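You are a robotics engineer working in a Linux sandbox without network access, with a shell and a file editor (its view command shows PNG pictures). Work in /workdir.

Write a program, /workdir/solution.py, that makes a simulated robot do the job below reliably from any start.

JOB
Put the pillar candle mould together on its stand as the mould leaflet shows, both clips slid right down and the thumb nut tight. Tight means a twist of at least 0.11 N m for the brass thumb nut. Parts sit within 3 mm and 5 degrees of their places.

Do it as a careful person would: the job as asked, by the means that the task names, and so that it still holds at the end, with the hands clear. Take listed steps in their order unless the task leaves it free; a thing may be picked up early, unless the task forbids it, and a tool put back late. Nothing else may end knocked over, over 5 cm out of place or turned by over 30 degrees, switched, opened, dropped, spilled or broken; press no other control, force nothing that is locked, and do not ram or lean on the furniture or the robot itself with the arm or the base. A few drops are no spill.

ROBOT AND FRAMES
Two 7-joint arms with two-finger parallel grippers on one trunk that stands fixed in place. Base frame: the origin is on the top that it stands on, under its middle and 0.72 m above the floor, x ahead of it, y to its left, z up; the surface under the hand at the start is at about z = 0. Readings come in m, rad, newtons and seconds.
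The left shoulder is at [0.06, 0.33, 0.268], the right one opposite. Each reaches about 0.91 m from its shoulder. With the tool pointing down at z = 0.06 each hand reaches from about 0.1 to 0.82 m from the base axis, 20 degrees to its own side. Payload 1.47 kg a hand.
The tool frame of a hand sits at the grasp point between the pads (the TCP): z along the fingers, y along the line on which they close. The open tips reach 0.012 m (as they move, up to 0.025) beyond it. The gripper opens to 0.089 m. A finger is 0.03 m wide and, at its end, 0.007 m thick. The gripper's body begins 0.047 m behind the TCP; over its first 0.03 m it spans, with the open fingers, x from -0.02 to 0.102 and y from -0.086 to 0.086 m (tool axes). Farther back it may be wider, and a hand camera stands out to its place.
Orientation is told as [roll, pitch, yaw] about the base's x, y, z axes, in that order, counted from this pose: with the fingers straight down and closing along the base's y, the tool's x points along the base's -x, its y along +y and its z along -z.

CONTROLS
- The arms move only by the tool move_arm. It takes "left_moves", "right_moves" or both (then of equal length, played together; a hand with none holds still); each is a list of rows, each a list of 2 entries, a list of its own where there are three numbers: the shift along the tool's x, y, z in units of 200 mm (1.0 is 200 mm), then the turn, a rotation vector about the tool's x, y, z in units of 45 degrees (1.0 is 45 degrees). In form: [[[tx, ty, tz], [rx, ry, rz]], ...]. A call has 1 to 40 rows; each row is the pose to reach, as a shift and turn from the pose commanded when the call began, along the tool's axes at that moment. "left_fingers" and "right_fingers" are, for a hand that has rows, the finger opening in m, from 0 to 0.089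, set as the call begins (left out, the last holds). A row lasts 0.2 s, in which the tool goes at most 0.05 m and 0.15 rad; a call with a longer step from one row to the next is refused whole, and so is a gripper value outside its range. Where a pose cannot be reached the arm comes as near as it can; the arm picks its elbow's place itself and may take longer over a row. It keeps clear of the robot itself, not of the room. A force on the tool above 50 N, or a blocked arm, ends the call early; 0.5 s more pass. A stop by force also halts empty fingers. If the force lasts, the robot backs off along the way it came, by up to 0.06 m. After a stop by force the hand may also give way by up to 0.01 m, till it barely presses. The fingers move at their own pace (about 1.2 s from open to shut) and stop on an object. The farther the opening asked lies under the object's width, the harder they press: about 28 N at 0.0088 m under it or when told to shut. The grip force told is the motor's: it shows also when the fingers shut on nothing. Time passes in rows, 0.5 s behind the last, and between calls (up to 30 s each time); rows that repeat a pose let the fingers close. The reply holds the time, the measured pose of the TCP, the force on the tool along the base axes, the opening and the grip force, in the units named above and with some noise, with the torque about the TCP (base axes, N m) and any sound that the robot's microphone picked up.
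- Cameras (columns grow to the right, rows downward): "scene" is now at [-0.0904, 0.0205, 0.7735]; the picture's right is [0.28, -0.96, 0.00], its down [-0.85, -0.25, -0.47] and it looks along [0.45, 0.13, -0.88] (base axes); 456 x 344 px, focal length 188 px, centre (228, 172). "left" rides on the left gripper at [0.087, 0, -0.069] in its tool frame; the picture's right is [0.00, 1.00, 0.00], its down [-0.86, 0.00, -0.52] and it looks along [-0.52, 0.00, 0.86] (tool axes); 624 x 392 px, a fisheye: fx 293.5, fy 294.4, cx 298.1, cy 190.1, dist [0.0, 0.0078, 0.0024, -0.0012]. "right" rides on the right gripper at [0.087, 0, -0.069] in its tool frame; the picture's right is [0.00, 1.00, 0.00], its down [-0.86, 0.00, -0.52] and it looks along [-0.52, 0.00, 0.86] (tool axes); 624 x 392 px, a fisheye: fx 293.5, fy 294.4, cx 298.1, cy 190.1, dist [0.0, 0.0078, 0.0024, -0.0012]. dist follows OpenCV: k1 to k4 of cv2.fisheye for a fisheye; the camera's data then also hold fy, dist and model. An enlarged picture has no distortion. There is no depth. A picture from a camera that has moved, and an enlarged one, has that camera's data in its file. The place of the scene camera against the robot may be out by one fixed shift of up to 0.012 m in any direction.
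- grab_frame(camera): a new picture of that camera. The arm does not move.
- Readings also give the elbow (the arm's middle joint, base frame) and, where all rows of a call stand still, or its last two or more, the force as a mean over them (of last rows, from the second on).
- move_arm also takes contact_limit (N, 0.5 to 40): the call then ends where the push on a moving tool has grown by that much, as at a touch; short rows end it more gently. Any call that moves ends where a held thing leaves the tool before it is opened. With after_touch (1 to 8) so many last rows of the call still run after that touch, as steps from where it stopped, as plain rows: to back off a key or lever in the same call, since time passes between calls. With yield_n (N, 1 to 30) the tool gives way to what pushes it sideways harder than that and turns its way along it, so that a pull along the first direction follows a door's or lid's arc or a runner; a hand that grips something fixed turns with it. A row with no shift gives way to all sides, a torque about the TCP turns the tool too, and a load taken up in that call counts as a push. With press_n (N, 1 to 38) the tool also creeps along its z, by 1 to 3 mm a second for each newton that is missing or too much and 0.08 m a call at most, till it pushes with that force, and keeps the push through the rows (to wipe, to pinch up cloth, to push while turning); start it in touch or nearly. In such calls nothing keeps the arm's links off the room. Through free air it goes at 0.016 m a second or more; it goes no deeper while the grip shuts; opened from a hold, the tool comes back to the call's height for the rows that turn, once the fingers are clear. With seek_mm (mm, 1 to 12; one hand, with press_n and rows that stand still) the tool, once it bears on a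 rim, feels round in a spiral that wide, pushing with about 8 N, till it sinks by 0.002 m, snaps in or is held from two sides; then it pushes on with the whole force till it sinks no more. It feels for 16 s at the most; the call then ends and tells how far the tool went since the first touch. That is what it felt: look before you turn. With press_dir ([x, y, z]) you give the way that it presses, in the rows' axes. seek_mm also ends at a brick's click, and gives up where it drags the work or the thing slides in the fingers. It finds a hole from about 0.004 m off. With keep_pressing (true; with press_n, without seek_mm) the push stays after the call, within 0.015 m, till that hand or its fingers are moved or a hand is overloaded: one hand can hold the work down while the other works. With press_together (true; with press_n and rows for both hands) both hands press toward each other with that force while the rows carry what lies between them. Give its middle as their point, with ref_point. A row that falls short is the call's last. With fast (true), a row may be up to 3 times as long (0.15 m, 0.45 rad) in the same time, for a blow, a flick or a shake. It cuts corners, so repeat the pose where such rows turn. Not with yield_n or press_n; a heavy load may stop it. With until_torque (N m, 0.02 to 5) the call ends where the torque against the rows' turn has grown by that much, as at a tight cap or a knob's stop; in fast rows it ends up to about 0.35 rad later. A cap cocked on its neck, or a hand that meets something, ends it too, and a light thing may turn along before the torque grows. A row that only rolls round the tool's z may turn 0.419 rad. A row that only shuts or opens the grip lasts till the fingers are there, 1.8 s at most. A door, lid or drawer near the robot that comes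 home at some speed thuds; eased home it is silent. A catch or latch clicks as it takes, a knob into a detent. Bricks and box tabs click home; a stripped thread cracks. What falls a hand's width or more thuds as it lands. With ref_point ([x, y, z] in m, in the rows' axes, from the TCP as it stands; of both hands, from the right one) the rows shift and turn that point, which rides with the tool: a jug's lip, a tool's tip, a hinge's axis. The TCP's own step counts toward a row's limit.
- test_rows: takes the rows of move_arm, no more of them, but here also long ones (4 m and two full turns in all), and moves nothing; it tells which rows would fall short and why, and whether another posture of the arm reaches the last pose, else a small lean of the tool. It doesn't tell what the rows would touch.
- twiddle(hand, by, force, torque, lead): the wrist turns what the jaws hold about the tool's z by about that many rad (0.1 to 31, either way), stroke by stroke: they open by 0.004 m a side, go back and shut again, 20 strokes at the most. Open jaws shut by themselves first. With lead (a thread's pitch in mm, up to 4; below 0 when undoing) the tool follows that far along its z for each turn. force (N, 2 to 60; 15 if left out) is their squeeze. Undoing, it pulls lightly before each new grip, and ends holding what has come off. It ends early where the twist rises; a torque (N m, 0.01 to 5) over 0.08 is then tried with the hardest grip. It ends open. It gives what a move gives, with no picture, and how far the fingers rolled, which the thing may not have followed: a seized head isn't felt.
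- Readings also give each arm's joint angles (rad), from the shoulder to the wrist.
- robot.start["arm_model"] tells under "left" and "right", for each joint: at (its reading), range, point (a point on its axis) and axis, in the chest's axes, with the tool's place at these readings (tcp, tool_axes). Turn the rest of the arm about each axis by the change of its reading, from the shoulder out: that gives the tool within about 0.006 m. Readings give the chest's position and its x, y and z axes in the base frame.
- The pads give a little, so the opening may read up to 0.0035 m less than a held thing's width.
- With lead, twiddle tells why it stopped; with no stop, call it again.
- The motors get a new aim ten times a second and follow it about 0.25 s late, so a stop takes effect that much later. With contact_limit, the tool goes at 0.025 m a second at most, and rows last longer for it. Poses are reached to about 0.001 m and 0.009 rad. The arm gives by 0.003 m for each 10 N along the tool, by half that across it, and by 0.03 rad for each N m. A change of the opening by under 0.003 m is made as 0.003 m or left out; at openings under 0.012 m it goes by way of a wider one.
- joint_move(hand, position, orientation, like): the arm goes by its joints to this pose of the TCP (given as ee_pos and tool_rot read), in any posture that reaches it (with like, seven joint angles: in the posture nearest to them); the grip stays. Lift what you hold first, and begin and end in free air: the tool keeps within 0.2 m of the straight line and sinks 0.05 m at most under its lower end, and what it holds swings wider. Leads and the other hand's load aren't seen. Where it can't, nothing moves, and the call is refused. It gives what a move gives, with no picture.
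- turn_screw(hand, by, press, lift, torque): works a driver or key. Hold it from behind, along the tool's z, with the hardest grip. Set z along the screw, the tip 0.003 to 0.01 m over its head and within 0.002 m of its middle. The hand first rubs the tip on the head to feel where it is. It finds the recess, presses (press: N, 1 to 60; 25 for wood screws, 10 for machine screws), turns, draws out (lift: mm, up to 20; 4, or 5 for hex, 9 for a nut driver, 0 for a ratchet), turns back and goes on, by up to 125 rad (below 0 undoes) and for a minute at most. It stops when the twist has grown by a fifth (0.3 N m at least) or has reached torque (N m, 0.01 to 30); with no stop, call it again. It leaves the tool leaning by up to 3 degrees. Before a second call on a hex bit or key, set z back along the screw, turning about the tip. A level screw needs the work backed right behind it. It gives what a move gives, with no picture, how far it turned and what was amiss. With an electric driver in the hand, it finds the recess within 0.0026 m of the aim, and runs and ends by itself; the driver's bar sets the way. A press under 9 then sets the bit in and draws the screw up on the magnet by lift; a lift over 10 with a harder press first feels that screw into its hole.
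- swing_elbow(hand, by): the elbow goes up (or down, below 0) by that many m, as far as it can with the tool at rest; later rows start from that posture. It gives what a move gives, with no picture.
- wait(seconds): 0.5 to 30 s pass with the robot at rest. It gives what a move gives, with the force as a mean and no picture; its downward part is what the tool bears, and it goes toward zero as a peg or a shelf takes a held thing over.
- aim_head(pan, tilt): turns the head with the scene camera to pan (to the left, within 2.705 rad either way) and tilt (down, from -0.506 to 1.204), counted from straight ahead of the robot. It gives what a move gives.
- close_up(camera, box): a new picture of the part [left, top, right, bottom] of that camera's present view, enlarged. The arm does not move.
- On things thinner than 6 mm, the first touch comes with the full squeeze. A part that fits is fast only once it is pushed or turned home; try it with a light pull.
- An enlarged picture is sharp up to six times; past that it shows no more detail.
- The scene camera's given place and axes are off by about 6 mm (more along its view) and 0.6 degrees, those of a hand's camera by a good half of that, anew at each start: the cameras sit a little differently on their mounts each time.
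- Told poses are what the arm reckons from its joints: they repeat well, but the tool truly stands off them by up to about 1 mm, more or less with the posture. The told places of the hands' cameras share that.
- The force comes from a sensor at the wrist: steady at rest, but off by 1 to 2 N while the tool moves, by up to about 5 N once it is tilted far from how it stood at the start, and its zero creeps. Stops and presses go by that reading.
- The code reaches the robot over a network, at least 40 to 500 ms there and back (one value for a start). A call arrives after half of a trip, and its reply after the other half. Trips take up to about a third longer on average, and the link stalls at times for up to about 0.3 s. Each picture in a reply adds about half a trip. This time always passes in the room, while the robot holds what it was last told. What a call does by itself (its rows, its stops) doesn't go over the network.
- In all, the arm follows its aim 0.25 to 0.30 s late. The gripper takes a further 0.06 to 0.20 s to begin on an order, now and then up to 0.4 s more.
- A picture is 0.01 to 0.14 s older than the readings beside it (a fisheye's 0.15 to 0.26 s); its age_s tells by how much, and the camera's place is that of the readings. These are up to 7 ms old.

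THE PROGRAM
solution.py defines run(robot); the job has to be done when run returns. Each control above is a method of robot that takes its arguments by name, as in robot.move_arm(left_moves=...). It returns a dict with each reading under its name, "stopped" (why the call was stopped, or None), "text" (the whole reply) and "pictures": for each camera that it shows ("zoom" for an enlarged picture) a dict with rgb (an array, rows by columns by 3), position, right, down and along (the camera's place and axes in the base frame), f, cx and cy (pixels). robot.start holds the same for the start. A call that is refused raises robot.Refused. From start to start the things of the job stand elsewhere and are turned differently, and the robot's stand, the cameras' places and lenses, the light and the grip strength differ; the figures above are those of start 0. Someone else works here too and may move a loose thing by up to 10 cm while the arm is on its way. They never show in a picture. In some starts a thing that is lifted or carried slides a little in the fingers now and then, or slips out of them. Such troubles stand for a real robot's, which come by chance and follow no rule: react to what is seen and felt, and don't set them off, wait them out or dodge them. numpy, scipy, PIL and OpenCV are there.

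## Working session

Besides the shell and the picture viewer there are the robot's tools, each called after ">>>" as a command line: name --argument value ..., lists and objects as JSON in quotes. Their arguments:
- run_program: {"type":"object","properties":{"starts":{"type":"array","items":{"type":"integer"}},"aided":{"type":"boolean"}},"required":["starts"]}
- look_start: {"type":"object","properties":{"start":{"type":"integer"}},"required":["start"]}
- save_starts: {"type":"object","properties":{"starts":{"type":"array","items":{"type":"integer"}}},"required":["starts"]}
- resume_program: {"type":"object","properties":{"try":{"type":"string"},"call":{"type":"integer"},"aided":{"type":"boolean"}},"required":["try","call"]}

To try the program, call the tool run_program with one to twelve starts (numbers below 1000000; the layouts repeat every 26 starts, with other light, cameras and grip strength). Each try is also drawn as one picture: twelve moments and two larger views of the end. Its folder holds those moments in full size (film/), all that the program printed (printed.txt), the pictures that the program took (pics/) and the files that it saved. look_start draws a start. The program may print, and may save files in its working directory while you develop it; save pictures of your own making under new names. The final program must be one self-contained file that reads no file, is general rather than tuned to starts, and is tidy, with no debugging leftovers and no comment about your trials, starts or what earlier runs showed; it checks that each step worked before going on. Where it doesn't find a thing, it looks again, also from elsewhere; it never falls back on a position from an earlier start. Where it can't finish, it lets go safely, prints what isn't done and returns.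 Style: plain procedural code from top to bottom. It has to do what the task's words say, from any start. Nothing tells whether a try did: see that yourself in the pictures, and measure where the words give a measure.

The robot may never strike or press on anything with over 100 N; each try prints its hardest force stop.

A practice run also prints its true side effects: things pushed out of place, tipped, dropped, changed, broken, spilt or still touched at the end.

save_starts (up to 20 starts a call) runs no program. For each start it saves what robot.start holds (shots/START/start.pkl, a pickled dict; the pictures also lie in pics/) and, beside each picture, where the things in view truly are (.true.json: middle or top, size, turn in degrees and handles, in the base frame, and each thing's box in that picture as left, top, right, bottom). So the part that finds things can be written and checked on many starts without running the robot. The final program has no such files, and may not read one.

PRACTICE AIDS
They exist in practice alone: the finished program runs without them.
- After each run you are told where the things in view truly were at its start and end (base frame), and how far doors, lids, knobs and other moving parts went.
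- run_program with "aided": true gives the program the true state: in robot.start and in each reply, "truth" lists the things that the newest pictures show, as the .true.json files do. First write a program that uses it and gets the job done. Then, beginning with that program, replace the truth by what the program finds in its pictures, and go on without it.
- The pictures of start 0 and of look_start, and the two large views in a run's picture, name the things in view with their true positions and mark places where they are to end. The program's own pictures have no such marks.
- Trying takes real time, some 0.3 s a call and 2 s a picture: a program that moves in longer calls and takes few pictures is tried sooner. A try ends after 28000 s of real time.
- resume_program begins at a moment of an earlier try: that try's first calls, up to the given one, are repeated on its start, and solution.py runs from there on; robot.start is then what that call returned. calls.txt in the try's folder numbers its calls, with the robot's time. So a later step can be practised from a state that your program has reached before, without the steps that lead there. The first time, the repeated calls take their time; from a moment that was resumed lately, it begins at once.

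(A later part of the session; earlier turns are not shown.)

```bash
cd /workdir && cat dev/src/10_shapes.py dev/src/15_parts.py dev/src/20_arms.py
```

```text
"""Assemble the pillar candle mould: seal, two halves, two clips, collar, centring bar, thumb nut.

Parts are found by colour in the hand cameras and measured by fitting their edges. Poses are 4 x 4
matrices in the base frame, in metres; the shapes of the parts are drawn in millimetres.
"""
from functools import cache
from itertools import product

import cv2
import numpy as np
from scipy.ndimage import distance_transform_edt
from scipy.optimize import least_squares
from scipy.spatial import cKDTree
from scipy.spatial.transform import Rotation

MM = 0.001
DEG = np.pi / 180
X, Y, Z = np.eye(3)


# ---------------------------------------------------------------- poses

def frame(position=(0, 0, 0), turn=(0, 0, 0)):
    pose = np.eye(4)
    pose[:3, :3] = cv2.Rodrigues(np.array(turn, float))[0]
    pose[:3, 3] = position
    return pose


def turned(turn):
    return frame(turn=turn)


def raised(pose, height):
    return frame(height * Z) @ pose


def inverse(pose):
    return np.linalg.inv(pose)


def carry(pose, points):
    """The points, given in the pose's frame, in the frame that the pose is given in."""
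    return np.asarray(points) @ pose[:3, :3].T + pose[:3, 3]


def turn_of(pose):
    return Rotation.from_matrix(pose[:3, :3]).as_rotvec()


def twist_of(pose):
    return np.r_[pose[:3, 3], turn_of(pose)]


def apart(pose, other):
    """The distance and the angle between two poses."""
    step = twist_of(inverse(pose) @ other)
    return np.array([norm(step[:3]), norm(step[3:])])


def nudged(pose, twist):
    return pose @ frame(twist[:3], twist[3:])


def norm(vectors):
    return np.linalg.norm(vectors, axis=-1)


def unit(vectors):
    return vectors / np.maximum(norm(vectors), 1e-12)[..., None]


def angle_between(a, b):
    return np.arccos(np.clip(unit(a) @ unit(b), -1, 1))


def wrapped(angle):
    return (angle + np.pi) % (2 * np.pi) - np.pi


def heading(vector):
    return np.arctan2(vector[1], vector[0])


def spun_like(pose, other):
    """The pose, turned about its own z to lie nearest to the other one."""
    step = inverse(pose) @ other
    return pose @ turned(np.arctan2(step[1, 0] - step[0, 1], step[0, 0] + step[1, 1]) * Z)


def first(pair):
    return pair[0]


def expect(condition, trouble):
    if not condition:
        raise RuntimeError(trouble)


# ---------------------------------------------------------------- shapes of the parts

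def loft(sections, ring=False):
    """A solid through like cross-sections, as vertices and triangles; open ends are capped in strips."""
    sections = np.array(sections, float) * MM
    count, n = sections.shape[:2]
    quads = [[i * n + j, i * n + (j + 1) % n, (i + 1) % count * n + (j + 1) % n, (i + 1) % count * n + j]
             for i in range(count if ring else count - 1) for j in range(n)]
    if not ring:
        cap = np.array([[j, j + 1, n - 2 - j, n - 1 - j] for j in range(n // 2 - 1)])
        quads += list(cap[:, ::-1]) + list(cap + (count - 1) * n)
    quads = np.array(quads)
    vertices, faces = sections.reshape(-1, 3), np.vstack([quads[:, [0, 1, 2]], quads[:, [0, 2, 3]]])
    return vertices, faces if np.linalg.det(vertices[faces]).sum() > 0 else faces[:, ::-1]


def lathe(profile, sides=40):
    angles = np.arange(sides) * 2 * np.pi / sides
    return loft([[(r * np.cos(a), r * np.sin(a), z) for r, z in profile] for a in angles], ring=True)


def extrude(*levels):
    return loft([[(x, y, z) for x, y in outline] for z, outline in levels])


def block(x0, x1, y0, y1, z0, z1):
    outline = [(x0, y0), (x1, y0), (x1, y1), (x0, y1)]
    return extrude((z0, outline), (z1, outline))


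def skin(triangles):
    """Points scattered over the triangles, about three to the square millimetre."""
    chance = np.random.default_rng(0)
    areas = norm(np.cross(triangles[:, 1] - triangles[:, 0], triangles[:, 2] - triangles[:, 0])) / 2
    owners = chance.choice(len(areas), int(3 * areas.sum() / MM ** 2), p=areas / areas.sum())
    return (chance.dirichlet([1, 1, 1], len(owners))[:, :, None] * triangles[owners]).sum(1)


def thinned(points, spacing):
    return points[np.unique(np.rint(points / spacing) @ [1, 1e3, 1e6], return_index=True)[1]]


def shape(solids, rounded=(), spacing=2.5 * MM):
    """A part's surface, and points along its edges with their direction and both face normals."""
    samples, chance = [], np.random.default_rng(0)
    for vertices, faces in solids:
        corners = vertices[faces]
        normals = unit(np.cross(corners[:, 1] - corners[:, 0], corners[:, 2] - corners[:, 0]))
        owner = {(f[k], f[(k + 1) % 3]): n for f, n in zip(faces, normals) for k in range(3)}
        for (a, b), normal in owner.items():
            run = vertices[b] - vertices[a]
            if a < b and abs(normal @ owner[b, a]) < 0.9995 and norm(run) > chance.uniform(0.1 * MM, 0.6 * spacing):
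                count = max(1, round(norm(run) / spacing))
                samples += [(vertices[a] + run * (k + 0.5) / count, unit(run), normal, owner[b, a])
                            for k in range(count)]
    points, runs, left, right = np.array(samples).transpose(1, 0, 2)
    triangles = np.vstack([vertices[faces] for vertices, faces in [*solids, *rounded]])
    surface = thinned(skin(triangles), MM)
    return dict(points=points, runs=runs, normals=(left, right), sharp=(left * right).sum(1) < 0.9,
                middle=(points.min(0) + points.max(0)) / 2, triangles=triangles, surface=surface,
                sparse=thinned(surface, 3 * MM), corners=thinned(triangles.reshape(-1, 3), MM))


def stand_solids():
    """Origin on the bench under the rod, x along the line of the flanges."""
    ring = [(28.5, 14), (28.5, 19), (30.5, 22), (35, 22), (35, 19), (35, 14)]
    guide = [(6, 14), (6, 19), (8, 22), (14, 22), (14, 19), (14, 14)]
    solids = [lathe([(0.01, 14), (2.5, 14), (2.5, 130.8), (1.5, 132), (0.01, 132)], 24)]
    for side in (1, -1):
        solids.append(loft([[(r * np.cos(a), side * r * np.sin(a), z) for r, z in ring]
                            for a in np.linspace(22, 158, 19) * DEG]))
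        solids += [loft([[(end * x, side * y, z) for y, z in guide] for x in (31, 45)]) for end in (1, -1)]
    return solids


def half_solid():
    """Origin at the foot of the mould's axis, y toward the round back. The beads taper at the top."""
    outer = [(27.9 * np.cos(a), 27.9 * np.sin(a)) for a in np.linspace(0.1077, np.pi - 0.1077, 25)]
    inner = [(24.85 * np.cos(a), 24.85 * np.sin(a)) for a in np.linspace(np.pi - 0.008, 0.008, 25)]
    levels = [(z, [(40, bead), (36, bead), (36, 3), *outer, (-36, 3), (-36, bead), (-40, bead),
                   (-40, 0.2), (-37, 0.2), (-36, 0.2), *inner, (36, 0.2), (37, 0.2), (40, 0.2)])
              for z, bead in ((0, 5.5), (74, 5.5), (80, 3.05))]
    return extrude(*levels)


def clip_solid():
    """Origin under the middle, the closed back toward x. The slot flares at both ends."""
    levels = []
    for z, flare in ((0, 1.2), (2, 0), (68, 0), (70, 1.2)):
        jaw = [(2.8, 6.1 + flare), (-2.4, 6.1 + flare), (-2.4, 3.7 + flare), (-5.9, 3.7 + flare), (-5.9, 9.5),
               (5.8, 9.5)]
        outline = jaw + [(x, -y) for x, y in jaw[::-1]]
        levels.append((z, outline[3:] + outline[:3]))
    return extrude(*levels)


def drilled(length, width, profile):
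    """A block with a hole down its middle; the profile gives the hole's radius from the top down."""
    rim = [(length / 2, y * width / 2) for y in (-1, -0.5, 0, 0.5)]
    rim += [(length / 2, width / 2)] + [(x * width / 2, width / 2) for x in (0.5, 0, -0.5)]
    rim += [(-x, -y) for x, y in rim]
    angles = (np.arange(16) - 2) * np.pi / 8
    return loft([[(x, y, 0), (x, y, profile[0][1])] + [(r * np.cos(a), r * np.sin(a), z) for r, z in profile]
                 for (x, y), a in zip(rim, angles)], ring=True)


def telltale(solid, flip):
    """A finely sampled shape with only those edges that tell a part from the same part upside down."""
    model = shape([solid], spacing=0.6 * MM)
    differs = cKDTree(carry(flip, model["points"])).query(model["points"])[0] > 0.8 * MM
    model.update({key: model[key][differs] for key in ("points", "runs", "sharp")},
                 normals=[normal[differs] for normal in model["normals"]])
    return model


BAR = drilled(76, 16, [(2.95, 10), (2.95, 1.4), (4.35, 0)])
SHAPES = {
    "stand": shape(stand_solids(), rounded=[block(-70, 70, -55, 55, 0, 14)]),
    "seal": shape([lathe([(4.5, 0), (24.4, 0), (24.4, 9), (21.5, 12), (2.95, 12), (2.95, 2)])]),
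    "half": shape([half_solid()]),
    "clip": shape([clip_solid()]),
    "collar": shape([lathe([(20.5, 0), (22.5, 0), (24.3, 7), (29.5, 7), (29.5, 25), (26.9, 25)])]),
    "bar": shape([BAR]),
    "nut": shape([lathe([(2.8, 0), (12, 0), (13, 1), (13, 11), (12, 12), (2.8, 12)], 32)]),
    "socket": shape([drilled(40, 40, [(13, 18), (12, 17), (12, 0)])]),
    "arm base": shape([lathe([(0.01, 0), (64, 0), (64, 9), (48, 9), (48, 200), (0.01, 200)], 16)]),
}
ROUND = ("seal", "collar", "nut")

# The half turns that leave a part looking the same, or nearly so.
FLIPS = {"half": frame((0, 0, 0.08), np.pi * Y), "bar": frame((0, 0, 0.01), np.pi * X),
         "clip": frame((0, 0, 0.07), np.pi * X), "nut": frame((0, 0, 0.012), np.pi * X)}
TELLTALES = {"half": telltale(half_solid(), FLIPS["half"]), "bar": telltale(BAR, FLIPS["bar"])}

# The ways in which a thing can rest, as quarter turns from upright.
RESTS = {"stand": [0 * X], "seal": [0 * X, X, 2 * X], "half": [0 * X, -X, X], "clip": [0 * X, X, Y, -Y],
         "collar": [0 * X, X, 2 * X], "bar": [0 * X, X], "nut": [0 * X, X]}

# Where the parts belong, in the stand's frame and in the leaflet's order.
SEATS = {
    "seal": [frame((0, 0, 0.014))],
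    "half": [turned(a * Z) @ frame((0, 0, 0.014)) for a in (0, np.pi)],
    "clip": [turned(a * Z) @ frame((0.0378, 0, 0.022)) for a in (0, np.pi)],
    "collar": [frame((0, 0, 0.087))],
    "bar": [frame((0, 0, 0.112))],
    "nut": [frame((0, 0, 0.122))],
}
ROD_TIP = 0.132


def resting(kind, quarters):
    """The pose of a thing that rests in this way with its middle over the origin."""
    pose = turned(quarters * np.pi / 2)
    middle = carry(pose, SHAPES[kind]["middle"])
    return frame((-middle[0], -middle[1], -carry(pose, SHAPES[kind]["corners"])[:, 2].min())) @ pose


def points_of(thing, which="sparse"):
    return carry(thing["pose"], SHAPES[thing["kind"]][which])
# ---------------------------------------------------------------- arms

HANDS = ("left", "right")
SIDE = {"left": 1, "right": -1}
POINTING_DOWN = np.diag([-1.0, 1, -1, 1])
UPPER_ARM, FOREARM = 0.298, 0.351
WIDE = 0.089
OVERHEAD = 0.33
ARM_GIVE = np.array([0.15, 0.15, 0.3]) * MM


def note(cell, reply, pressing=None):
    """Keep a reply's readings, and follow them with the commanded poses where a hand was stopped or crept on."""
    cell["reading"] = reply
    for hand in HANDS:
        now = tool_pose(cell, hand)
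        aim = cell["aim"].setdefault(hand, now)
        unloaded = carry(now, -ARM_GIVE * (force(cell, hand) @ now[:3, :3]))
        if hand == pressing or norm(aim[:3, 3] - [now[:3, 3], unloaded]).min() > 1.5 * MM:
            aim[:3, 3] = unloaded if norm(force(cell, hand)) > 3 else now[:3, 3]
        if apart(aim, now)[1] > 0.02:
            aim[:3, :3] = now[:3, :3]
    return reply


def tool_pose(cell, hand):
    turn = Rotation.from_euler("xyz", cell["reading"][hand + "_tool_rot"]).as_rotvec()
    return frame(cell["reading"][hand + "_ee_pos"], turn) @ POINTING_DOWN


def opening(cell, hand):
    return cell["reading"][hand + "_opening"]


def force(cell, hand):
    return np.array(cell["reading"][hand + "_contact_force"])


def shoulder(cell, hand):
    start = cell["robot"].start
    return np.array(start["arm_model"][hand]["point"][0]) + start["chest position"]


def tip_reach(gap):
    """How far the finger tips lie beyond the TCP at this opening: the fingers swing on 55 mm links."""
    return np.sqrt(0.055 ** 2 - (gap / 2 - 0.009) ** 2) - 0.030


def hand_boxes(gap):
    """Lower and upper corners, in the tool frame, of boxes round the hand. The pads come first."""
    side, tip = gap / 2 / MM, tip_reach(gap) / MM
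    finger = [(-16, side, tip - 38, 16, side + 7, tip), (-8, side, tip - 42, 8, side + 13, tip - 9),
              (-15, side + 2, tip - 47, 15, side + 17, tip - 39), (-15, side + 2, tip - 53, 15, side + 23, tip - 47),
              (-15, side / 2 + 4, -90, 15, side + 34, tip - 53), (-7, side, -90, 7, 0.8 * side + 53, tip - 59)]
    boxes = [box for x0, y0, z0, x1, y1, z1 in finger
             for box in ((x0, y0, z0, x1, y1, z1), (x0, -y1, z0, x1, -y0, z1))]
    boxes += [(-23, -52, -70, 31, 52, -47), (-29, -52, -100, 34, 52, -70), (-40, -52, -300, 40, 52, -100),
              (-58, -19, -126, -29, 19, -82), (75, -14, -101, 112, 14, -66), (34, -7, -128, 60, 7, -103),
              (60, -7, -115, 88, 7, -90)]
    return np.array(boxes).reshape(-1, 2, 3) * MM


def between(start, end, length=0.04, angle=0.13):
    """Poses from after start up to end, in steps no longer than this."""
    step = twist_of(inverse(start) @ end)
    count = int(max(1, np.ceil(norm(step[:3]) / length), np.ceil(norm(step[3:]) / angle)))
    return [nudged(start, step * k / count) for k in range(1, count + 1)]


def rows_for(cell, hand, poses):
    steps = [twist_of(inverse(cell["aim"][hand]) @ pose) for pose in poses]
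    return [[(step[:3] / 0.2).tolist(), (step[3:] / (45 * DEG)).tolist()] for step in steps]


def send(cell, hand, poses, fingers=None, **options):
    """One call of move_arm, with a row for each pose."""
    options[hand + "_moves"] = rows_for(cell, hand, poses)
    if fingers is not None:
        options[hand + "_fingers"] = float(np.clip(fingers, 0, WIDE))
    reply = cell["robot"].move_arm(**options)
    cell["aim"][hand] = poses[-1].copy()
    return note(cell, reply, hand if "press_n" in options else None)


def move(cell, hand, waypoints, fingers=None, length=0.04, **options):
    """Go through the waypoints; True if the hand got to the last one."""
    starts = [cell["aim"][hand]] + waypoints[:-1]
    poses = [pose for start, end in zip(starts, waypoints) for pose in between(start, end, length)]
    poses.append(waypoints[-1])
    while poses:
        turns = [norm(turn_of(inverse(cell["aim"][hand]) @ pose)) for pose in poses[:40]]
        count = next((k for k, turn in enumerate(turns) if turn > 2.9), len(turns))
        if send(cell, hand, poses[:count], fingers, **options)["stopped"]:
            return False
        poses, fingers = poses[count:], None
    return all(apart(waypoints[-1], tool_pose(cell, hand)) < [4 * MM, 2 * DEG])


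def set_fingers(cell, hand, gap):
    rows = 3 + int(abs(gap - opening(cell, hand)) / 0.014)
    send(cell, hand, [cell["aim"][hand]] * rows, gap)


def press_down(cell, hand, newtons, rows=8):
    """Push straight down with this force."""
    aim = cell["aim"][hand]
    send(cell, hand, [aim] * rows, press_n=float(newtons), press_dir=(-aim[2, :3]).tolist())


def relax(cell, hand):
    """Command the hand to where it is, which takes the load off it."""
    send(cell, hand, [tool_pose(cell, hand)] * 2)


def in_reach(cell, hand, waypoints):
    try:
        reply = cell["robot"].test_rows(**{hand + "_moves": rows_for(cell, hand, waypoints)})
    except cell["robot"].Refused:
        return False
    return "fall short" not in reply["text"]


def strain(cell, hand, poses):
    """How awkward these tool poses are for the arm with its elbow up; infinite where it can't take them."""
    along = poses[..., :3, 2]
    wrist = flange = poses[..., :3, 3] - 0.247 * along - shoulder(cell, hand)
    for _ in range(4):
        span = norm(wrist)
        dip = np.arccos(np.clip((FOREARM ** 2 + span ** 2 - UPPER_ARM ** 2) / (2 * FOREARM * span), -0.1, 1))
        dip = np.minimum(dip - np.arcsin(wrist[..., 2] / span), 80 * DEG)[..., None]
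        forearm = unit(wrist * [1, 1, 0]) * np.cos(dip) - Z * np.sin(dip)
        outward = forearm - (forearm * along).sum(-1, keepdims=True) * along
        wrist = flange - 0.076 * unit(outward)
    roll = np.arccos(np.clip((unit(outward) * poses[..., :3, 0]).sum(-1), -1, 1))
    tilt = np.arccos(np.clip(-along[..., 2], -1, 1))
    cost = (tilt / (45 * DEG)) ** 2 + (roll / 2.3) ** 4 + 20 * np.maximum(0, np.abs(span - 0.34) - 0.18)
    cost = cost + 4 * np.maximum(0, 0.45 - norm(outward))
    return np.where((tilt < 65 * DEG) & (roll < 2.8) & (span > 0.104) & (span < 0.63), cost, np.inf)


def arm_terms(cell, hand, pose):
    """A pose as seen from the shoulder: bearing, distance, height, lean (2) and roll from camera-outward."""
    offset = pose[:3, 3] - shoulder(cell, hand)
    local = turned(-heading(offset) * Z) @ pose
    lean = unit(np.cross(-Z, local[:3, 2])) * angle_between(-Z, local[:3, 2])
    roll = -heading((turned(-lean) @ local)[:3, 0])
    return np.array([heading(offset), norm(offset[:2]), pose[2, 3], lean[0], lean[1], roll])


def arm_pose(cell, hand, terms):
    bearing, distance, height, lean_x, lean_y, roll = terms
    pivot = frame(shoulder(cell, hand) * [1, 1, 0], bearing * Z)
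    return pivot @ frame((distance, 0, height), (lean_x, lean_y, 0)) @ turned(np.pi * X) @ turned(roll * Z)


def wrist_roll(cell, hand):
    """The hand's present roll, counted through as the last joint counts it."""
    joint = -SIDE[hand] * cell["reading"][hand + "_joint angles"][6]
    return joint + wrapped(arm_terms(cell, hand, cell["aim"][hand])[5] - joint)


def swing(cell, hand, start, roll, goal):
    """Poses from start to goal that go round the shoulder, and the roll at their end."""
    here, there = arm_terms(cell, hand, start), arm_terms(cell, hand, goal)
    here[5] = roll
    if abs(wrapped(there[5] - roll)) < 0.5:
        there[5] = roll + wrapped(there[5] - roll)
    count = int(np.max(np.abs(there - here) / [0.13, 0.05, 0.1, 0.2, 0.2, 0.35])) + 1
    bulge = np.clip(0.27 - (here[1] + there[1]) / 2, 0, 0.03 * norm((there - here)[[0, 3, 4, 5]]))
    poses = []
    for share in np.linspace(0, 1, count + 1):
        terms = here + share * (there - here)
        terms[1] += bulge * np.sin(share * np.pi)
        poses.append(arm_pose(cell, hand, terms))
    return poses, there[5]


def swing_over(cell, hand, goal, height):
    """Take the open hand to the goal, keeping to this height on the way."""
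    poses = swing(cell, hand, cell["aim"][hand], wrist_roll(cell, hand), goal)[0]
    return move(cell, hand, [raised(pose, max(0, height - pose[2, 3])) for pose in poses] + [goal], WIDE)


def lookout(cell, hand, bearing, distance=0.27):
    """A pose above everything from which the camera looks down; the bearing counts outward, in degrees."""
    return arm_pose(cell, hand, (SIDE[hand] * bearing * DEG, distance, OVERHEAD, 0, -15 * DEG, 0))


def park(cell, hand, bearing=20):
    """Lift the empty hand above everything and bring the arm back to its side, elbow up."""
    home = lookout(cell, hand, bearing)
    arrived = all(apart(home, tool_pose(cell, hand)) < 0.02) or swing_over(cell, hand, home, OVERHEAD)
    if not arrived or abs(cell["reading"][hand + "_joint angles"][2]) > 0.25:
        orientation = Rotation.from_rotvec(turn_of(home @ POINTING_DOWN)).as_euler("xyz")
        note(cell, cell["robot"].joint_move(hand=hand, position=home[:3, 3].tolist(), orientation=orientation.tolist(),
                                            like=[-bearing * DEG, -0.9, 0, 2.5, 0, 1.3, 0]))
        move(cell, hand, [home])


# ---------------------------------------------------------------- hand cameras

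def box_triangles(boxes):
    return np.vstack([vertices[faces] for vertices, faces in (block(*box.T.ravel() / MM) for box in boxes)])


def view_from(cell, hand, picture):
    """A picture with its camera's corrected pose, and the hand's own outline as a screen before it."""
    axes = np.array([picture["right"], picture["down"], picture["along"]]).T
    told = frame(picture["position"], Rotation.from_matrix(axes).as_rotvec())
    tool = tool_pose(cell, hand)
    boxes = hand_boxes(opening(cell, hand))[:13] + np.array([[-1], [1]]) * MM
    return dict(rgb=picture["rgb"], told=told, pose=told @ cell["mount"][hand],
                focal=np.array([picture["f"], picture.get("fy", picture["f"])]),
                centre=np.array([picture["cx"], picture["cy"]]) - 0.5,
                fisheye=picture.get("model") == "fisheye", dist=np.array(picture.get("dist", [0])),
                screens=carry(tool, box_triangles(boxes)))


def wide_view(cell, hand):
    return view_from(cell, hand, cell["robot"].grab_frame(camera=hand)["pictures"][hand])


def present_view(cell, hand):
    """How the camera stands now, without taking a picture."""
    view = view_from(cell, hand, cell["lens"][hand])
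    return dict(view, pose=tool_pose(cell, hand) @ cell["camera"][hand] @ cell["mount"][hand])


def close_view(cell, hand, points, margin=8 * MM):
    """An enlarged picture of these points, with its edges."""
    wide = present_view(cell, hand)
    pixels = np.clip(project(wide, points), 0, wide["rgb"].shape[1::-1])
    half = np.ptp(pixels, axis=0) / 2 + margin / pixel_size(wide, points.mean(0))
    half = np.maximum(half, 50 * half / half.max())
    middle = (pixels.min(0) + pixels.max(0)) / 2
    box = np.clip([middle - half, middle + half], 0, wide["rgb"].shape[1::-1])
    view = view_from(cell, hand, cell["robot"].close_up(camera=hand, box=box.astype(int).ravel().tolist())["pictures"]["zoom"])
    find_edges(view)
    return view


def new_cell(robot):
    """All that the program knows about the robot and the bench."""
    cell = dict(robot=robot, hands=HANDS, aim={}, mount={hand: np.eye(4) for hand in HANDS}, camera={}, lens={},
                things=[], held=None, focus=None, ground=new_ground())
    cell["last hand"] = "right"
    note(cell, robot.start)
    for hand in HANDS:
        cell["lens"][hand] = robot.start["pictures"][hand]
        cell["camera"][hand] = inverse(tool_pose(cell, hand)) @ view_from(cell, hand, cell["lens"][hand])["told"]
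        cell["things"].append(new_thing("arm base", frame(shoulder(cell, hand) * [1, 1, 0])))
    return cell
```

```bash
cd /workdir && cat dev/src/30_edges.py dev/src/40_seeing.py dev/src/45_ground.py
```

```text
# ---------------------------------------------------------------- measuring a part by its edges

def project(view, points):
    local = (points - view["pose"][:3, 3]) @ view["pose"][:3, :3]
    if view["fisheye"]:
        off_axis = np.maximum(norm(local[..., :2]), 1e-9)
        angle = np.arctan2(off_axis, local[..., 2])
        scale = angle * (1 + angle ** 2 * np.polyval(view["dist"][::-1], angle ** 2)) / off_axis
    else:
        scale = 1 / np.maximum(local[..., 2], 0.01)
    return local[..., :2] * scale[..., None] * view["focal"] + view["centre"]


def sample(image, pixels):
    flat = np.float32(pixels).reshape(-1, 2)
    rows = -(-len(flat) // 1000)
    grid = np.resize(flat, (rows, 1000, 2))
    values = cv2.remap(image, grid, None, cv2.INTER_LINEAR, borderMode=cv2.BORDER_REPLICATE)
    return values.reshape(-1, *image.shape[2:])[:len(flat)].reshape(*pixels.shape[:-1], *image.shape[2:])


def in_picture(view, pixels, border=3):
    size = np.array(view["rgb"].shape[1::-1])
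    return np.all((pixels > border) & (pixels < size - 1 - border), axis=-1)


def find_edges(view):
    """Add the picture's colour edges to the view, and for 12 directions a map of the nearest one."""
    smooth = cv2.GaussianBlur(np.sqrt(np.float32(view["rgb"]) + 20), (0, 0), 1.2)
    gx, gy = cv2.Scharr(smooth, -1, 1, 0) / 32, cv2.Scharr(smooth, -1, 0, 1) / 32
    xx, yy, xy = (gx * gx).sum(2), (gy * gy).sum(2), (gx * gy).sum(2)
    strength = np.sqrt((xx + yy + np.hypot(xx - yy, 2 * xy)) / 2)
    rows, columns = np.nonzero(strength > max(0.06, 3.5 * np.percentile(strength, 40)))
    direction = np.arctan2(2 * xy, xx - yy)[rows, columns] / 2
    normals = np.c_[np.cos(direction), np.sin(direction)]
    step = normals / np.abs(normals).max(1, keepdims=True)
    pixels, peak = np.c_[columns, rows], strength[rows, columns]
    ahead, behind = sample(strength, pixels + step), sample(strength, pixels - step)
    flanks = np.minimum(sample(strength, pixels + 2.5 * normals), sample(strength, pixels - 2.5 * normals))
    crest = (peak > ahead) & (peak >= behind) & (flanks < 0.6 * peak)
    shift = (ahead - behind)[crest] / (2 * (2 * peak - ahead - behind)[crest])
    pixels, direction = pixels[crest], direction[crest]
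    view["edge_points"] = np.vstack([[-1e4, -1e4], pixels + step[crest] * shift[:, None]])
    view["edge_normals"] = np.vstack([[1, 0], normals[crest]])
    view["edge_strength"] = np.r_[0, peak[crest]]
    gaps, nearest = [], []
    for k in range(12):
        chosen = np.flatnonzero(np.abs(np.sin(direction - k * np.pi / 12)) < np.sin(18 * DEG))
        blank = np.ones(strength.shape, np.uint8)
        blank[pixels[chosen, 1], pixels[chosen, 0]] = 0
        gap, label = cv2.distanceTransformWithLabels(blank, cv2.DIST_L2, 5, labelType=cv2.DIST_LABEL_PIXEL)
        gap[[0, -1]] = gap[:, [0, -1]] = 1e3
        gaps.append(np.minimum(gap, 1e3))
        nearest.append(np.int32(np.r_[0, chosen + 1])[label])
    view["gaps"], view["nearest"] = np.array(gaps), np.array(nearest)


def edge_index(view, points, runs):
    """Where model edge points fall in the edge maps, with their pixels and their normals in the picture."""
    pixels = project(view, points)
    along = unit(project(view, points + runs * 1e-4) - pixels)
    normals = along[..., ::-1] * [1, -1]
    bins = np.rint(np.arctan2(normals[..., 1], normals[..., 0]) * 12 / np.pi).astype(int) % 12
    cell = np.rint(np.clip(pixels, 0, np.array(view["rgb"].shape[1::-1]) - 1)).astype(int)
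    return (bins, cell[..., 1], cell[..., 0]), pixels, normals


def hidden(eye, points, triangles):
    corners = triangles - eye
    corners = corners[np.linalg.det(corners) < -1e-13]
    weights = np.float32(np.linalg.inv(corners).transpose(2, 0, 1)) @ np.float32(points - eye).T
    return ((weights.min(0) > 0) & (weights.sum(0) > 1.003)).any(0)


def outline(model, pose, view):
    """The edge points of the model, and their directions, that this view shows."""
    eye = carry(inverse(pose), view["pose"][:3, 3])
    left, right = ((normal * unit(eye - model["points"])).sum(1) for normal in model["normals"])
    crease = model["sharp"] & (np.minimum(left, right) > 0.06)
    chosen = np.flatnonzero(crease | (left * right < 0))
    points = model["points"][chosen]
    screens = np.vstack([model["triangles"], carry(inverse(pose), view["screens"])])
    chosen = chosen[~hidden(eye, points, screens) & in_picture(view, project(view, carry(pose, points)))]
    return model["points"][chosen], model["runs"][chosen]


def pixel_size(view, point):
    return norm(point - view["pose"][:3, 3]) / view["focal"][0]


def mismatch(view, poses, points, runs, reach):
    """For each pose, the mean gap between model and picture edges, as a share of the reach in pixels."""
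    turns = poses[:, :3, :3].transpose(0, 2, 1)
    index = edge_index(view, points @ turns + poses[:, None, :3, 3], runs @ turns)[0]
    return np.minimum(view["gaps"][index] / reach, 1).mean(1)


def jiggle(model, pose, view, shift, turn, seed=0):
    """The best match among random poses that lie ever closer round the best one so far."""
    chance = np.random.default_rng(seed)
    size, sight = pixel_size(view, pose[:3, 3]), unit(pose[:3, 3] - view["pose"][:3, 3])
    for scale in (1, 0.7, 0.45, 0.3, 0.2):
        points, runs = outline(model, pose, view)
        if len(points) < 20:
            break
        some = chance.permutation(len(points))[:90]
        steps = chance.normal(size=(400, 6)) * scale * np.repeat([shift, turn], 3)
        steps[:, :3] += np.outer(chance.normal(size=len(steps)), 2 * scale * shift * sight)
        steps[0] = 0
        poses = np.tile(pose, (len(steps), 1, 1))
        poses[:, :3, :3] = Rotation.from_rotvec(steps[:, 3:]).as_matrix() @ pose[:3, :3]
        poses[:, :3, 3] = carry(pose, points.mean(0)) + steps[:, :3] - poses[:, :3, :3] @ points.mean(0)
        reach = max(2.5, 1.2 * scale * shift / size)
        pose = poses[np.argmin(mismatch(view, poses, points[some], runs[some], reach))]
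    return pose


def fit(model, pose, view, reach=1.0 * MM):
    """Pull the model's edges onto the picture's. Gives the share that match, evened over directions, and the pose."""
    start, size = pose, pixel_size(view, pose[:3, 3])
    prior = np.diag(np.repeat([1 / (3 * MM), 1 / (5 * DEG)], 3) ** 2)
    final = max(0.8, 0.1 * MM / size)
    for step, width in enumerate(np.r_[np.geomspace(max(reach / size, final), final, 12), [final] * 3]):
        if step % 4 == 0:
            points, runs = outline(model, pose, view)
            if len(points) < 20:
                return 0.0, start
        index, pixels, normals = edge_index(view, carry(pose, points), runs @ pose[:3, :3].T)
        nearest = view["nearest"][index]
        offsets = view["edge_points"][nearest] - pixels
        gaps = (offsets * normals).sum(1)
        misses = np.maximum(np.abs(gaps), norm(offsets) - 1.5)
        weights = np.minimum(1, view["edge_strength"][nearest] / 0.2) / (1 + (misses / width) ** 2) ** 2 / width ** 2
        slopes = np.array([((project(view, carry(nudged(pose, small), points)) - pixels) * normals).sum(1)
                           for small in np.eye(6) * 1e-6]).T / 1e-6
        information = slopes.T @ (slopes * weights[:, None]) + prior
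        pull = slopes.T @ (weights * gaps) - prior @ twist_of(inverse(start) @ pose)
        pose = nudged(pose, np.linalg.solve(information, pull))
    alike = (abs(normals @ normals.T) > np.cos(15 * DEG)).mean(1)
    return np.average(np.exp(-(misses / (2.5 * final)) ** 2), weights=1 / np.maximum(alike, 0.2)), pose


def best_fit(model, pose, view, shift, turn):
    """The best of several fits that begin round this pose."""
    best = fit(model, pose, view)
    for seed in range(8):
        if best[0] > (0.9 if seed < 2 else 0.8):
            break
        start, scale = (best[1], 0.5) if seed % 2 else (pose, 1 + seed / 4)
        best = max(best, fit(model, jiggle(model, start, view, scale * shift, scale * turn, seed), view), key=first)
    return best


def share_shown(model, pose, view):
    """How much of the edges that face the camera is in the picture and not behind something else."""
    unhindered = dict(view, screens=view["screens"][:0], focal=view["focal"] / 100, centre=np.array([50, 50]))
    return len(outline(model, pose, view)[0]) / max(1, len(outline(model, pose, unhindered)[0]))


def search(kind, view, ray, floor, spread):
    """Fit a thing that rests in any way at about this height, within the spread of where the ray meets it."""
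    model, eye, guesses = SHAPES[kind], view["pose"][:3, 3], []
    steps = np.arange(-spread, spread + MM, 3 * MM)
    shifts = np.array([(x, y, 0) for x in steps for y in steps if np.hypot(x, y) < spread + MM])
    corner = np.array(view["rgb"].shape[1::-1]) - 1
    for quarters in RESTS[kind]:
        rest = raised(resting(kind, quarters), floor)
        upright = abs(rest[2, 2]) > 0.5
        height = {"stand": 0.014, "half": 0.08 if upright else 0.02}.get(kind, carry(rest, model["middle"])[2])
        spot = (eye + ray * (height - eye[2]) / ray[2]) * [1, 1, 0]
        for yaw in range(0, 1 if kind in ROUND and upright else 180 if kind in ("stand", "bar") else 360, 10):
            pose = frame(spot, yaw * DEG * Z) @ rest
            points, runs = outline(model, pose, dict(view, screens=view["screens"][:0]))
            some = np.unique(np.rint(points / (4 * MM)) @ [1, 1e3, 1e6], return_index=True)[1]
            if len(some) < 15:
                continue
            points = carry(pose, points[some])
            index, pixels, _ = edge_index(view, points, runs[some] @ pose[:3, :3].T)
            slopes = np.array([project(view, points + MM * axis) - pixels for axis in (X, Y, Z)]) / MM
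            moved = np.rint(np.clip(pixels + np.tensordot(shifts, slopes, 1), 0, corner)).astype(int)
            gaps = view["gaps"][index[0], moved[..., 1], moved[..., 0]] * pixel_size(view, spot)
            costs = np.minimum(gaps, 5 * MM).mean(1)
            guesses.append((costs.min(), frame(shifts[costs.argmin()]) @ pose))
    fits = [fit(model, jiggle(model, pose, view, 3 * MM, 7 * DEG), view) for _, pose in sorted(guesses, key=first)[:7]]
    matched, pose = max(fits, key=lambda found: found[0] * share_shown(model, found[1], view) ** 0.4, default=(0.0, None))
    return best_fit(model, pose, view, 3 * MM, 7 * DEG) if matched > 0.25 else (matched, pose)


def edge_support(model, pose, view):
    """Above zero where the picture shows most of the model's visible edges, below where it doesn't."""
    points, runs = outline(model, pose, view)
    gaps = view["gaps"][edge_index(view, carry(pose, points), runs @ pose[:3, :3].T)[0]]
    return np.sum((gaps < max(2.1, 0.35 * MM / pixel_size(view, pose[:3, 3]))) - 0.5)
# ---------------------------------------------------------------- finding and measuring things

COLOURS = {"stand": "grey", "seal": "red", "clip": "blue", "collar": "yellow", "nut": "yellow", "bar": "wood",
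           "half": "grey", "socket": "wood", "arm base": "grey"}
PATCH_SIZES = {"stand": (100, 260), "seal": (25, 80), "clip": (10, 130), "collar": (40, 110), "nut": (14, 45),
               "bar": (35, 130), "half": (30, 190)}
GOOD_MATCH = {"stand": 0.7, "half": 0.72, "clip": 0.68}
LOOKOUTS = [(-55, 0.27), (-10, 0.27), (35, 0.27)]
MORE_LOOKOUTS = [(-32, 0.21), (12, 0.21), (62, 0.24), (25, 0.42), (-10, 0.42), (-40, 0.42), (-68, 0.3)]


def new_thing(kind, pose):
    """Sureness is the evidence so far that the part's ends are not mixed up."""
    return dict(kind=kind, pose=pose, loose=kind in SEATS, sureness=0.0, been=[], looks=0, doubted=False)


def things_of(cell, kind):
    return [thing for thing in cell["things"] if thing["kind"] == kind]


def forget(cell, thing):
    cell["things"] = [other for other in cell["things"] if other is not thing]


def missing(cell, kinds):
    return [kind for kind in COLOURS if kind in kinds and len(things_of(cell, kind)) < len(SEATS.get(kind, [0]))]


def stand_pose(cell):
    return things_of(cell, "stand")[0]["pose"]


def screened(cell, view, skip=None):
    """The view with the known things as further screens."""
    triangles = [points_of(thing, "triangles") for thing in cell["things"]
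                 if thing is not skip and in_picture(view, project(view, points_of(thing))).any()]
    return dict(view, screens=np.vstack([view["screens"], *triangles]))


def settle_ends(thing, view):
    """Weigh which way up a nearly symmetrical part is, and turn its pose over if need be."""
    kind, pose = thing["kind"], thing["pose"]
    if kind in TELLTALES:
        model = TELLTALES[kind]
        thing["sureness"] += edge_support(model, pose, view) - edge_support(model, pose @ FLIPS[kind], view)
    if kind in FLIPS and thing["sureness"] + 8 * pose[2, 2] < -1:
        thing.update(pose=pose @ FLIPS[kind], sureness=-thing["sureness"])


def measure(cell, hand, thing, shift=2 * MM, turn=2 * DEG, model=None):
    """Correct a thing's pose from a close picture. True if it is there, False if not, None if out of sight."""
    model = model or SHAPES[thing["kind"]]
    wide, points = screened(cell, present_view(cell, hand), thing), points_of(thing, "points")
    seen = in_picture(wide, project(wide, points)) & ~hidden(wide["pose"][:3, 3], points, wide["screens"])
    if seen.mean() < (0.5 if thing["loose"] and thing is not cell["focus"] else 0.12):
        return None
    view = screened(cell, close_view(cell, hand, points[seen]), thing)
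    matched, pose = best_fit(model, thing["pose"], view, shift, turn)
    if matched < 0.6:
        return False
    thing["pose"] = spun_like(pose, thing["pose"]) if thing["kind"] in ROUND else pose
    if not cell["held"] and thing["loose"]:
        settle_ends(thing, view)
    return True


def colour_masks(view):
    """Masks of the colours that matter, judged against the bench's green so that the light drops out."""
    light = np.log(cv2.GaussianBlur(np.float32(view["rgb"]), (0, 0), 0.8) + 4)
    tints = np.dstack([light[..., 0] - light[..., 1], light[..., 2] - light[..., 1], light.max(2)])
    lit = tints[tints[..., 2] > np.percentile(tints[..., 2], 35)]
    bench = np.median(lit[lit[:, :2].max(1) <= np.percentile(lit[:, :2].max(1), 6)], axis=0)
    bench = np.median(lit[norm(lit[:, :2] - bench[:2]) < 0.07], axis=0)
    red, blue, bright = (tints - bench).transpose(2, 0, 1)
    warm, pale = (red > 0.26) & (red < 0.6), bright - 2.5 * blue > 0.58
    return dict(bench=(np.hypot(red, blue) < 0.07) & (bright > -1.2), red=(red > 0.7) & (abs(blue) < 0.4),
                board=warm & ~pale & (blue > -0.26) & (blue < -0.03) & (bright > -1.3), blue=blue > 0.33,
                wood=warm & pale & (blue > -0.52) & (blue < -0.12), yellow=warm & (blue <= -0.52),
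                grey=(abs(red - 0.17) < 0.11) & (blue > 0.03) & (blue < 0.24) & (bright > -1.15))


def known_mask(cell, view, colour=None):
    """Where the picture shows known things; only those of this colour, if one is given."""
    mask = np.zeros(view["rgb"].shape[:2], np.uint8)
    for thing in cell["things"]:
        if colour in (None, COLOURS[thing["kind"]]):
            for triangle in np.rint(project(view, points_of(thing, "triangles"))).astype(np.int32):
                cv2.fillConvexPoly(mask, triangle, 1)
    return cv2.dilate(mask, np.ones((5, 5))) > 0


def rays_through(view, pixels):
    flat = (pixels - view["centre"]) / view["focal"]
    angle = norm(flat)
    for _ in range(3):
        angle = norm(flat) / (1 + angle ** 2 * np.polyval(view["dist"][::-1], angle ** 2))
    return np.c_[unit(flat) * np.sin(angle)[:, None], np.cos(angle)] @ view["pose"][:3, :3].T


def hand_mask(view):
    grid = np.mgrid[2:view["rgb"].shape[0]:4, 2:view["rgb"].shape[1]:4]
    eye = view["pose"][:3, 3]
    covered = hidden(eye, eye + rays_through(view, grid[::-1].reshape(2, -1).T), view["screens"])
    return cv2.resize(np.uint8(covered.reshape(grid.shape[1:])), view["rgb"].shape[1::-1]) > 0


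def patches(view, mask, ground, sizes):
    """The ray, place and size of each patch of the mask that lies on the ground nearby and has such a size in mm."""
    count, labels = cv2.connectedComponents(cv2.dilate(np.uint8(mask), np.ones((3, 3))))
    eye, found = view["pose"][:3, 3], []
    for label in np.flatnonzero(np.bincount(labels[mask], minlength=count) > 40):
        middle, radius = cv2.minEnclosingCircle(np.argwhere(mask & (labels == label))[:, ::-1].astype(np.float32))
        ray = rays_through(view, np.array([middle]))[0]
        spot = eye + ray * (0.02 - eye[2]) / min(ray[2], -0.01)
        size = 2 * radius * pixel_size(view, spot)
        fringe = cv2.dilate(np.uint8(labels == label), np.ones((13, 13))) > (labels == label)
        if ray[2] < -0.72 and spot[0] > -0.03 and sizes[0] < size / MM < sizes[1] and ground[fringe].mean() > 0.15:
            found.append((ray[2], ray, spot, size))
    return [patch[1:] for patch in sorted(found, key=first)]


def recognise(cell, hand, kind, ray, spot, size):
    """Take a close look at a patch. Gives the thing of this kind that is there, if any, and a clip's socket."""
    model = SHAPES[kind]
    span = 0.16 if kind == "stand" else norm(np.ptp(model["corners"], axis=0)[:2])
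    spread = np.clip(abs(size - span) / 2 + (22 if COLOURS[kind] == "grey" else 4) * MM, 6 * MM, 48 * MM)
    radius = max(size, span) / 2 + (25 * MM if kind == "half" else 4 * MM)
    view = screened(cell, close_view(cell, hand, spot + radius * np.vstack([np.eye(3), -np.eye(3)])))
    on_plate = any(all(abs(carry(inverse(stand["pose"]), spot)[:2]) < [0.07, 0.055]) for stand in things_of(cell, "stand"))
    matched, pose = search(kind, view, ray, 18 * MM if on_plate else 3 * MM, spread)
    sockets = []
    if kind == "clip" and matched > 0.3 and abs(pose[2, 2]) > 0.95:
        pose = pose if pose[2, 2] > 0 else pose @ FLIPS[kind]
        around = dict(view, screens=np.vstack([view["screens"], carry(pose, model["triangles"])]))
        socket_matched, socket = best_fit(SHAPES["socket"], spun_like(frame(pose[:3, 3]), pose), around, 2 * MM, 3 * DEG)
        if socket_matched > 0.5:
            sockets = [new_thing("socket", socket)]
            view["screens"] = np.vstack([view["screens"], points_of(sockets[0], "triangles")])
            matched, pose = max((best_fit(model, socket @ turned(k * 90 * DEG * Z), view, MM, 2 * DEG)
                                 for k in range(4)), key=first)
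    if matched < GOOD_MATCH.get(kind, 0.78) or share_shown(model, pose, view) < 0.5:
        return []
    thing = new_thing(kind, pose)
    settle_ends(thing, view)
    return [thing] + sockets


def plausible(cell, thing, view, mask):
    """Whether a thing that was just found has its colour, rests on something, and isn't known already."""
    points = points_of(thing)
    coloured = sample(np.float32(mask), project(view, points)).mean() > (0.1 if COLOURS[thing["kind"]] == "grey" else 0.25)
    known = any(norm(points_of(other, "middle") - points_of(thing, "middle")) < 0.011 for other in cell["things"]
                if other["kind"] == thing["kind"])
    return coloured and not known and -8 * MM < points[:, 2].min() < 0.035


def look_from(cell, hand, place, kinds):
    """From this lookout, search for the missing things of these kinds and chart the bench."""
    goal = lookout(cell, hand, *place)
    if not in_reach(cell, hand, swing(cell, hand, cell["aim"][hand], wrist_roll(cell, hand), goal)[0]):
        return
    swing_over(cell, hand, goal, OVERHEAD)
    view = wide_view(cell, hand)
    own_hand = hand_mask(view)
    masks = {colour: mask & ~own_hand for colour, mask in colour_masks(view).items()}
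    for thing in cell["things"]:
        if thing["doubted"] and unit(points_of(thing, "middle") - view["pose"][:3, 3])[2] < -0.8:
            there = measure(cell, hand, thing)
            thing["doubted"] = there is None
            if there is False:
                forget(cell, thing)
    ground = masks["bench"] | masks["board"] | known_mask(cell, view)
    for kind in missing(cell, kinds):
        unexplained = masks[COLOURS[kind]] & ~known_mask(cell, view, COLOURS[kind])
        for patch in patches(view, unexplained, ground, PATCH_SIZES[kind])[:4]:
            found = recognise(cell, hand, kind, *patch) if missing(cell, [kind]) else []
            if found and plausible(cell, found[0], view, masks[COLOURS[kind]]):
                cell["things"] += found
    chart(cell["ground"], view, masks, known_mask(cell, view) & ~own_hand)


def look_around(cell, kinds, needed, places):
    """Search from these lookouts, with the likelier hand first, until the needed kinds are all found."""
    for hand in sorted(cell["hands"], key=lambda hand: hand != cell["last hand"]):
        for place in places:
            if not needed or missing(cell, needed) or any(thing["doubted"] for thing in cell["things"]):
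                look_from(cell, hand, place, kinds)
        park(cell, hand)


def calibrate(cell, hand):
    """Find how the hand's camera sits on its mount: the stand must come out the same from all sides."""
    stand, sights = things_of(cell, "stand")[0], []
    bearing, distance = arm_terms(cell, hand, stand["pose"])[:2]
    for roll, tilt, back in ((-2, 0, 0.1), (-0.7, 25, 0.2), (0.7, -20, 0.1), (2, 10, 0.14)):
        for lean in (0, 15, 30):
            goal = arm_pose(cell, hand, (bearing, distance, 0.1, 0, lean * DEG, roll))
            goal = goal @ turned(tilt * DEG * Y) @ frame(-back * Z)
            if strain(cell, hand, goal) < 2.5 and arm_terms(cell, hand, goal)[1] > 0.17:
                swing_over(cell, hand, goal, 0.2)
                view = screened(cell, close_view(cell, hand, points_of(stand, "points"), 14 * MM), stand)
                matched, pose = best_fit(SHAPES["stand"], stand["pose"], view, 4 * MM, DEG)
                sights += [(view["told"], inverse(view["pose"]) @ pose)] * bool(matched > 0.68)
                break
    expect(len(sights) >= 3, "the stand could not be measured")

    def misfit(values):
        place = inverse(frame(values[6:9], values[9] * Z))
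        gaps = [twist_of(place @ nudged(told, values[:6]) @ seen) * [1, 1, 1, 0.2, 0.2, 0.2] for told, seen in sights]
        return np.r_[np.ravel(gaps), values[8]] / MM

    values = least_squares(misfit, np.r_[np.zeros(6), stand["pose"][:3, 3], heading(stand["pose"][:3, 0])]).x
    cell["mount"][hand], stand["pose"] = frame(values[:3], values[3:6]), frame(values[6:9], values[9] * Z)
    park(cell, hand)
# ---------------------------------------------------------------- a height map of the bench

MAP_CORNER, MAP_CELLS, MAP_STEP = np.array([-0.15, -1.02]), (320, 680), 3
LEVELS = np.array([0.003, 0.078, 0.14, 0.21])


def new_ground():
    """For each cell of the map, the lowest level that was seen through, and votes for bench or board."""
    spots = MAP_CORNER + (np.indices(MAP_CELLS).transpose(1, 2, 0) + 0.5) * MAP_STEP * MM
    return dict(spots=spots, top=np.full(MAP_CELLS, 0.28, np.float32), bench=np.zeros(MAP_CELLS), board=np.zeros(MAP_CELLS))


def chart(ground, view, masks, known):
    """Space is free wherever the camera sees through it to the bench, a board or a known thing."""
    through = cv2.morphologyEx(np.float32(masks["bench"] | masks["board"] | known), cv2.MORPH_CLOSE, np.ones((5, 5)))
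    distances = norm(ground["spots"] - view["pose"][:2, 3])
    for level in LEVELS[::-1]:
        near = (distances < 1.4 * (view["pose"][2, 3] - level)) & (ground["top"] > level - MM)
        pixels = project(view, np.c_[ground["spots"][near], np.full(near.sum(), level)])
        near[near] = shown = in_picture(view, pixels)
        if near.any():
            ground["top"][near] = np.where(sample(through, pixels[shown]) > 0.5, level, ground["top"][near])
    for floor in ("bench", "board"):
        ground[floor][near] += sample(np.float32(masks[floor] & ~known), pixels[shown]) / (0.01 + distances[near] ** 2)


def relief(cell, skip=()):
    """Heights on a 1 mm grid of all that stands on the bench, but for the things to skip."""
    ground = cell["ground"]
    nearest = distance_transform_edt(ground["bench"] + ground["board"] == 0, return_indices=True)[1]
    floor = 6 * MM * (ground["board"] > ground["bench"])[tuple(nearest)]
    top = cv2.morphologyEx(ground["top"], cv2.MORPH_OPEN, np.ones((5, 5)))
    # Nothing is seen through the air over the leaflet, which leans away from its front edge.
    ahead = ground["spots"][..., 0]
    depth = ahead - np.maximum.accumulate(np.where(top < LEVELS[0] + MM, ahead, -1), axis=0)
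    top = np.minimum(top, np.maximum(LEVELS[1], 0.01 + 1.5 * cv2.dilate(depth, np.ones((1, 27)))))
    heights = np.float32(np.where(top > LEVELS[0] + MM, top, floor)).repeat(MAP_STEP, 0).repeat(MAP_STEP, 1)
    for thing in cell["things"]:
        if not any(thing is other for other in skip):
            points = points_of(thing, "surface")
            np.maximum.at(heights, map_index(heights, points), points[:, 2])
    return heights


def map_index(heights, points):
    cells = np.clip((points[..., :2] - MAP_CORNER) / MM, 0, np.array(heights.shape) - 1).astype(int)
    return cells[..., 0], cells[..., 1]


def widened(heights, millimetres):
    return cv2.dilate(heights, np.ones((2 * millimetres + 1,) * 2))


def headroom(heights, poses, points):
    """For each pose, how far the lowest of the points that ride with it stays above the height map."""
    placed = points @ np.swapaxes(poses[..., :3, :3], -1, -2) + poses[..., None, :3, 3]
    return (placed[..., 2] - heights[map_index(heights, placed)]).min(-1)


def box_points(boxes, spacing):
    points = []
    for low, high in boxes:
        lines = [np.linspace(a, b, int(np.ceil((b - a) / spacing)) + 1) for a, b in zip(low, high)]
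        grid = np.array(np.meshgrid(*lines)).reshape(3, -1).T
        points.append(grid[(np.isclose(grid, low) | np.isclose(grid, high)).any(1)])
    return np.vstack(points)


@cache
def hand_points(width, gap):
    """Points on the fingers and on the rest of the hand, over the fingers' way from the gap to the width."""
    both = np.array([hand_boxes(width), hand_boxes(gap)])
    boxes = np.stack([both[:, :, 0].min(0), both[:, :, 1].max(0)], axis=1)
    return box_points(boxes[:4], 4 * MM), box_points(boxes[4:], 11 * MM)


def free_spots(cell, heights, near):
    """Places on the bare bench with room round them, each with a cost that grows with the way there."""
    bare = (heights[1::MAP_STEP, 1::MAP_STEP] < MM) & (cv2.dilate(cell["ground"]["bench"], np.ones((3, 3))) > 0)
    room = (distance_transform_edt(bare) * MAP_STEP * MM)[::8, ::8].ravel()
    spots = cell["ground"]["spots"][::8, ::8].reshape(-1, 2)
    reach = np.min([abs(norm(spots - shoulder(cell, hand)[:2]) - 0.38) for hand in cell["hands"]], axis=0)
    costs = 2 * norm(spots - near[:2]) + 15 * np.maximum(0, 0.13 - room) + 10 * np.maximum(0, reach - 0.06)
    costs[room < 0.06] = np.inf
    chosen = []
    while len(chosen) < 4 and np.isfinite(costs.min()):
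        chosen.append((costs.min(), np.r_[spots[costs.argmin()], 0]))
        costs[norm(spots - spots[costs.argmin()]) < 0.1] = np.inf
    return chosen
```

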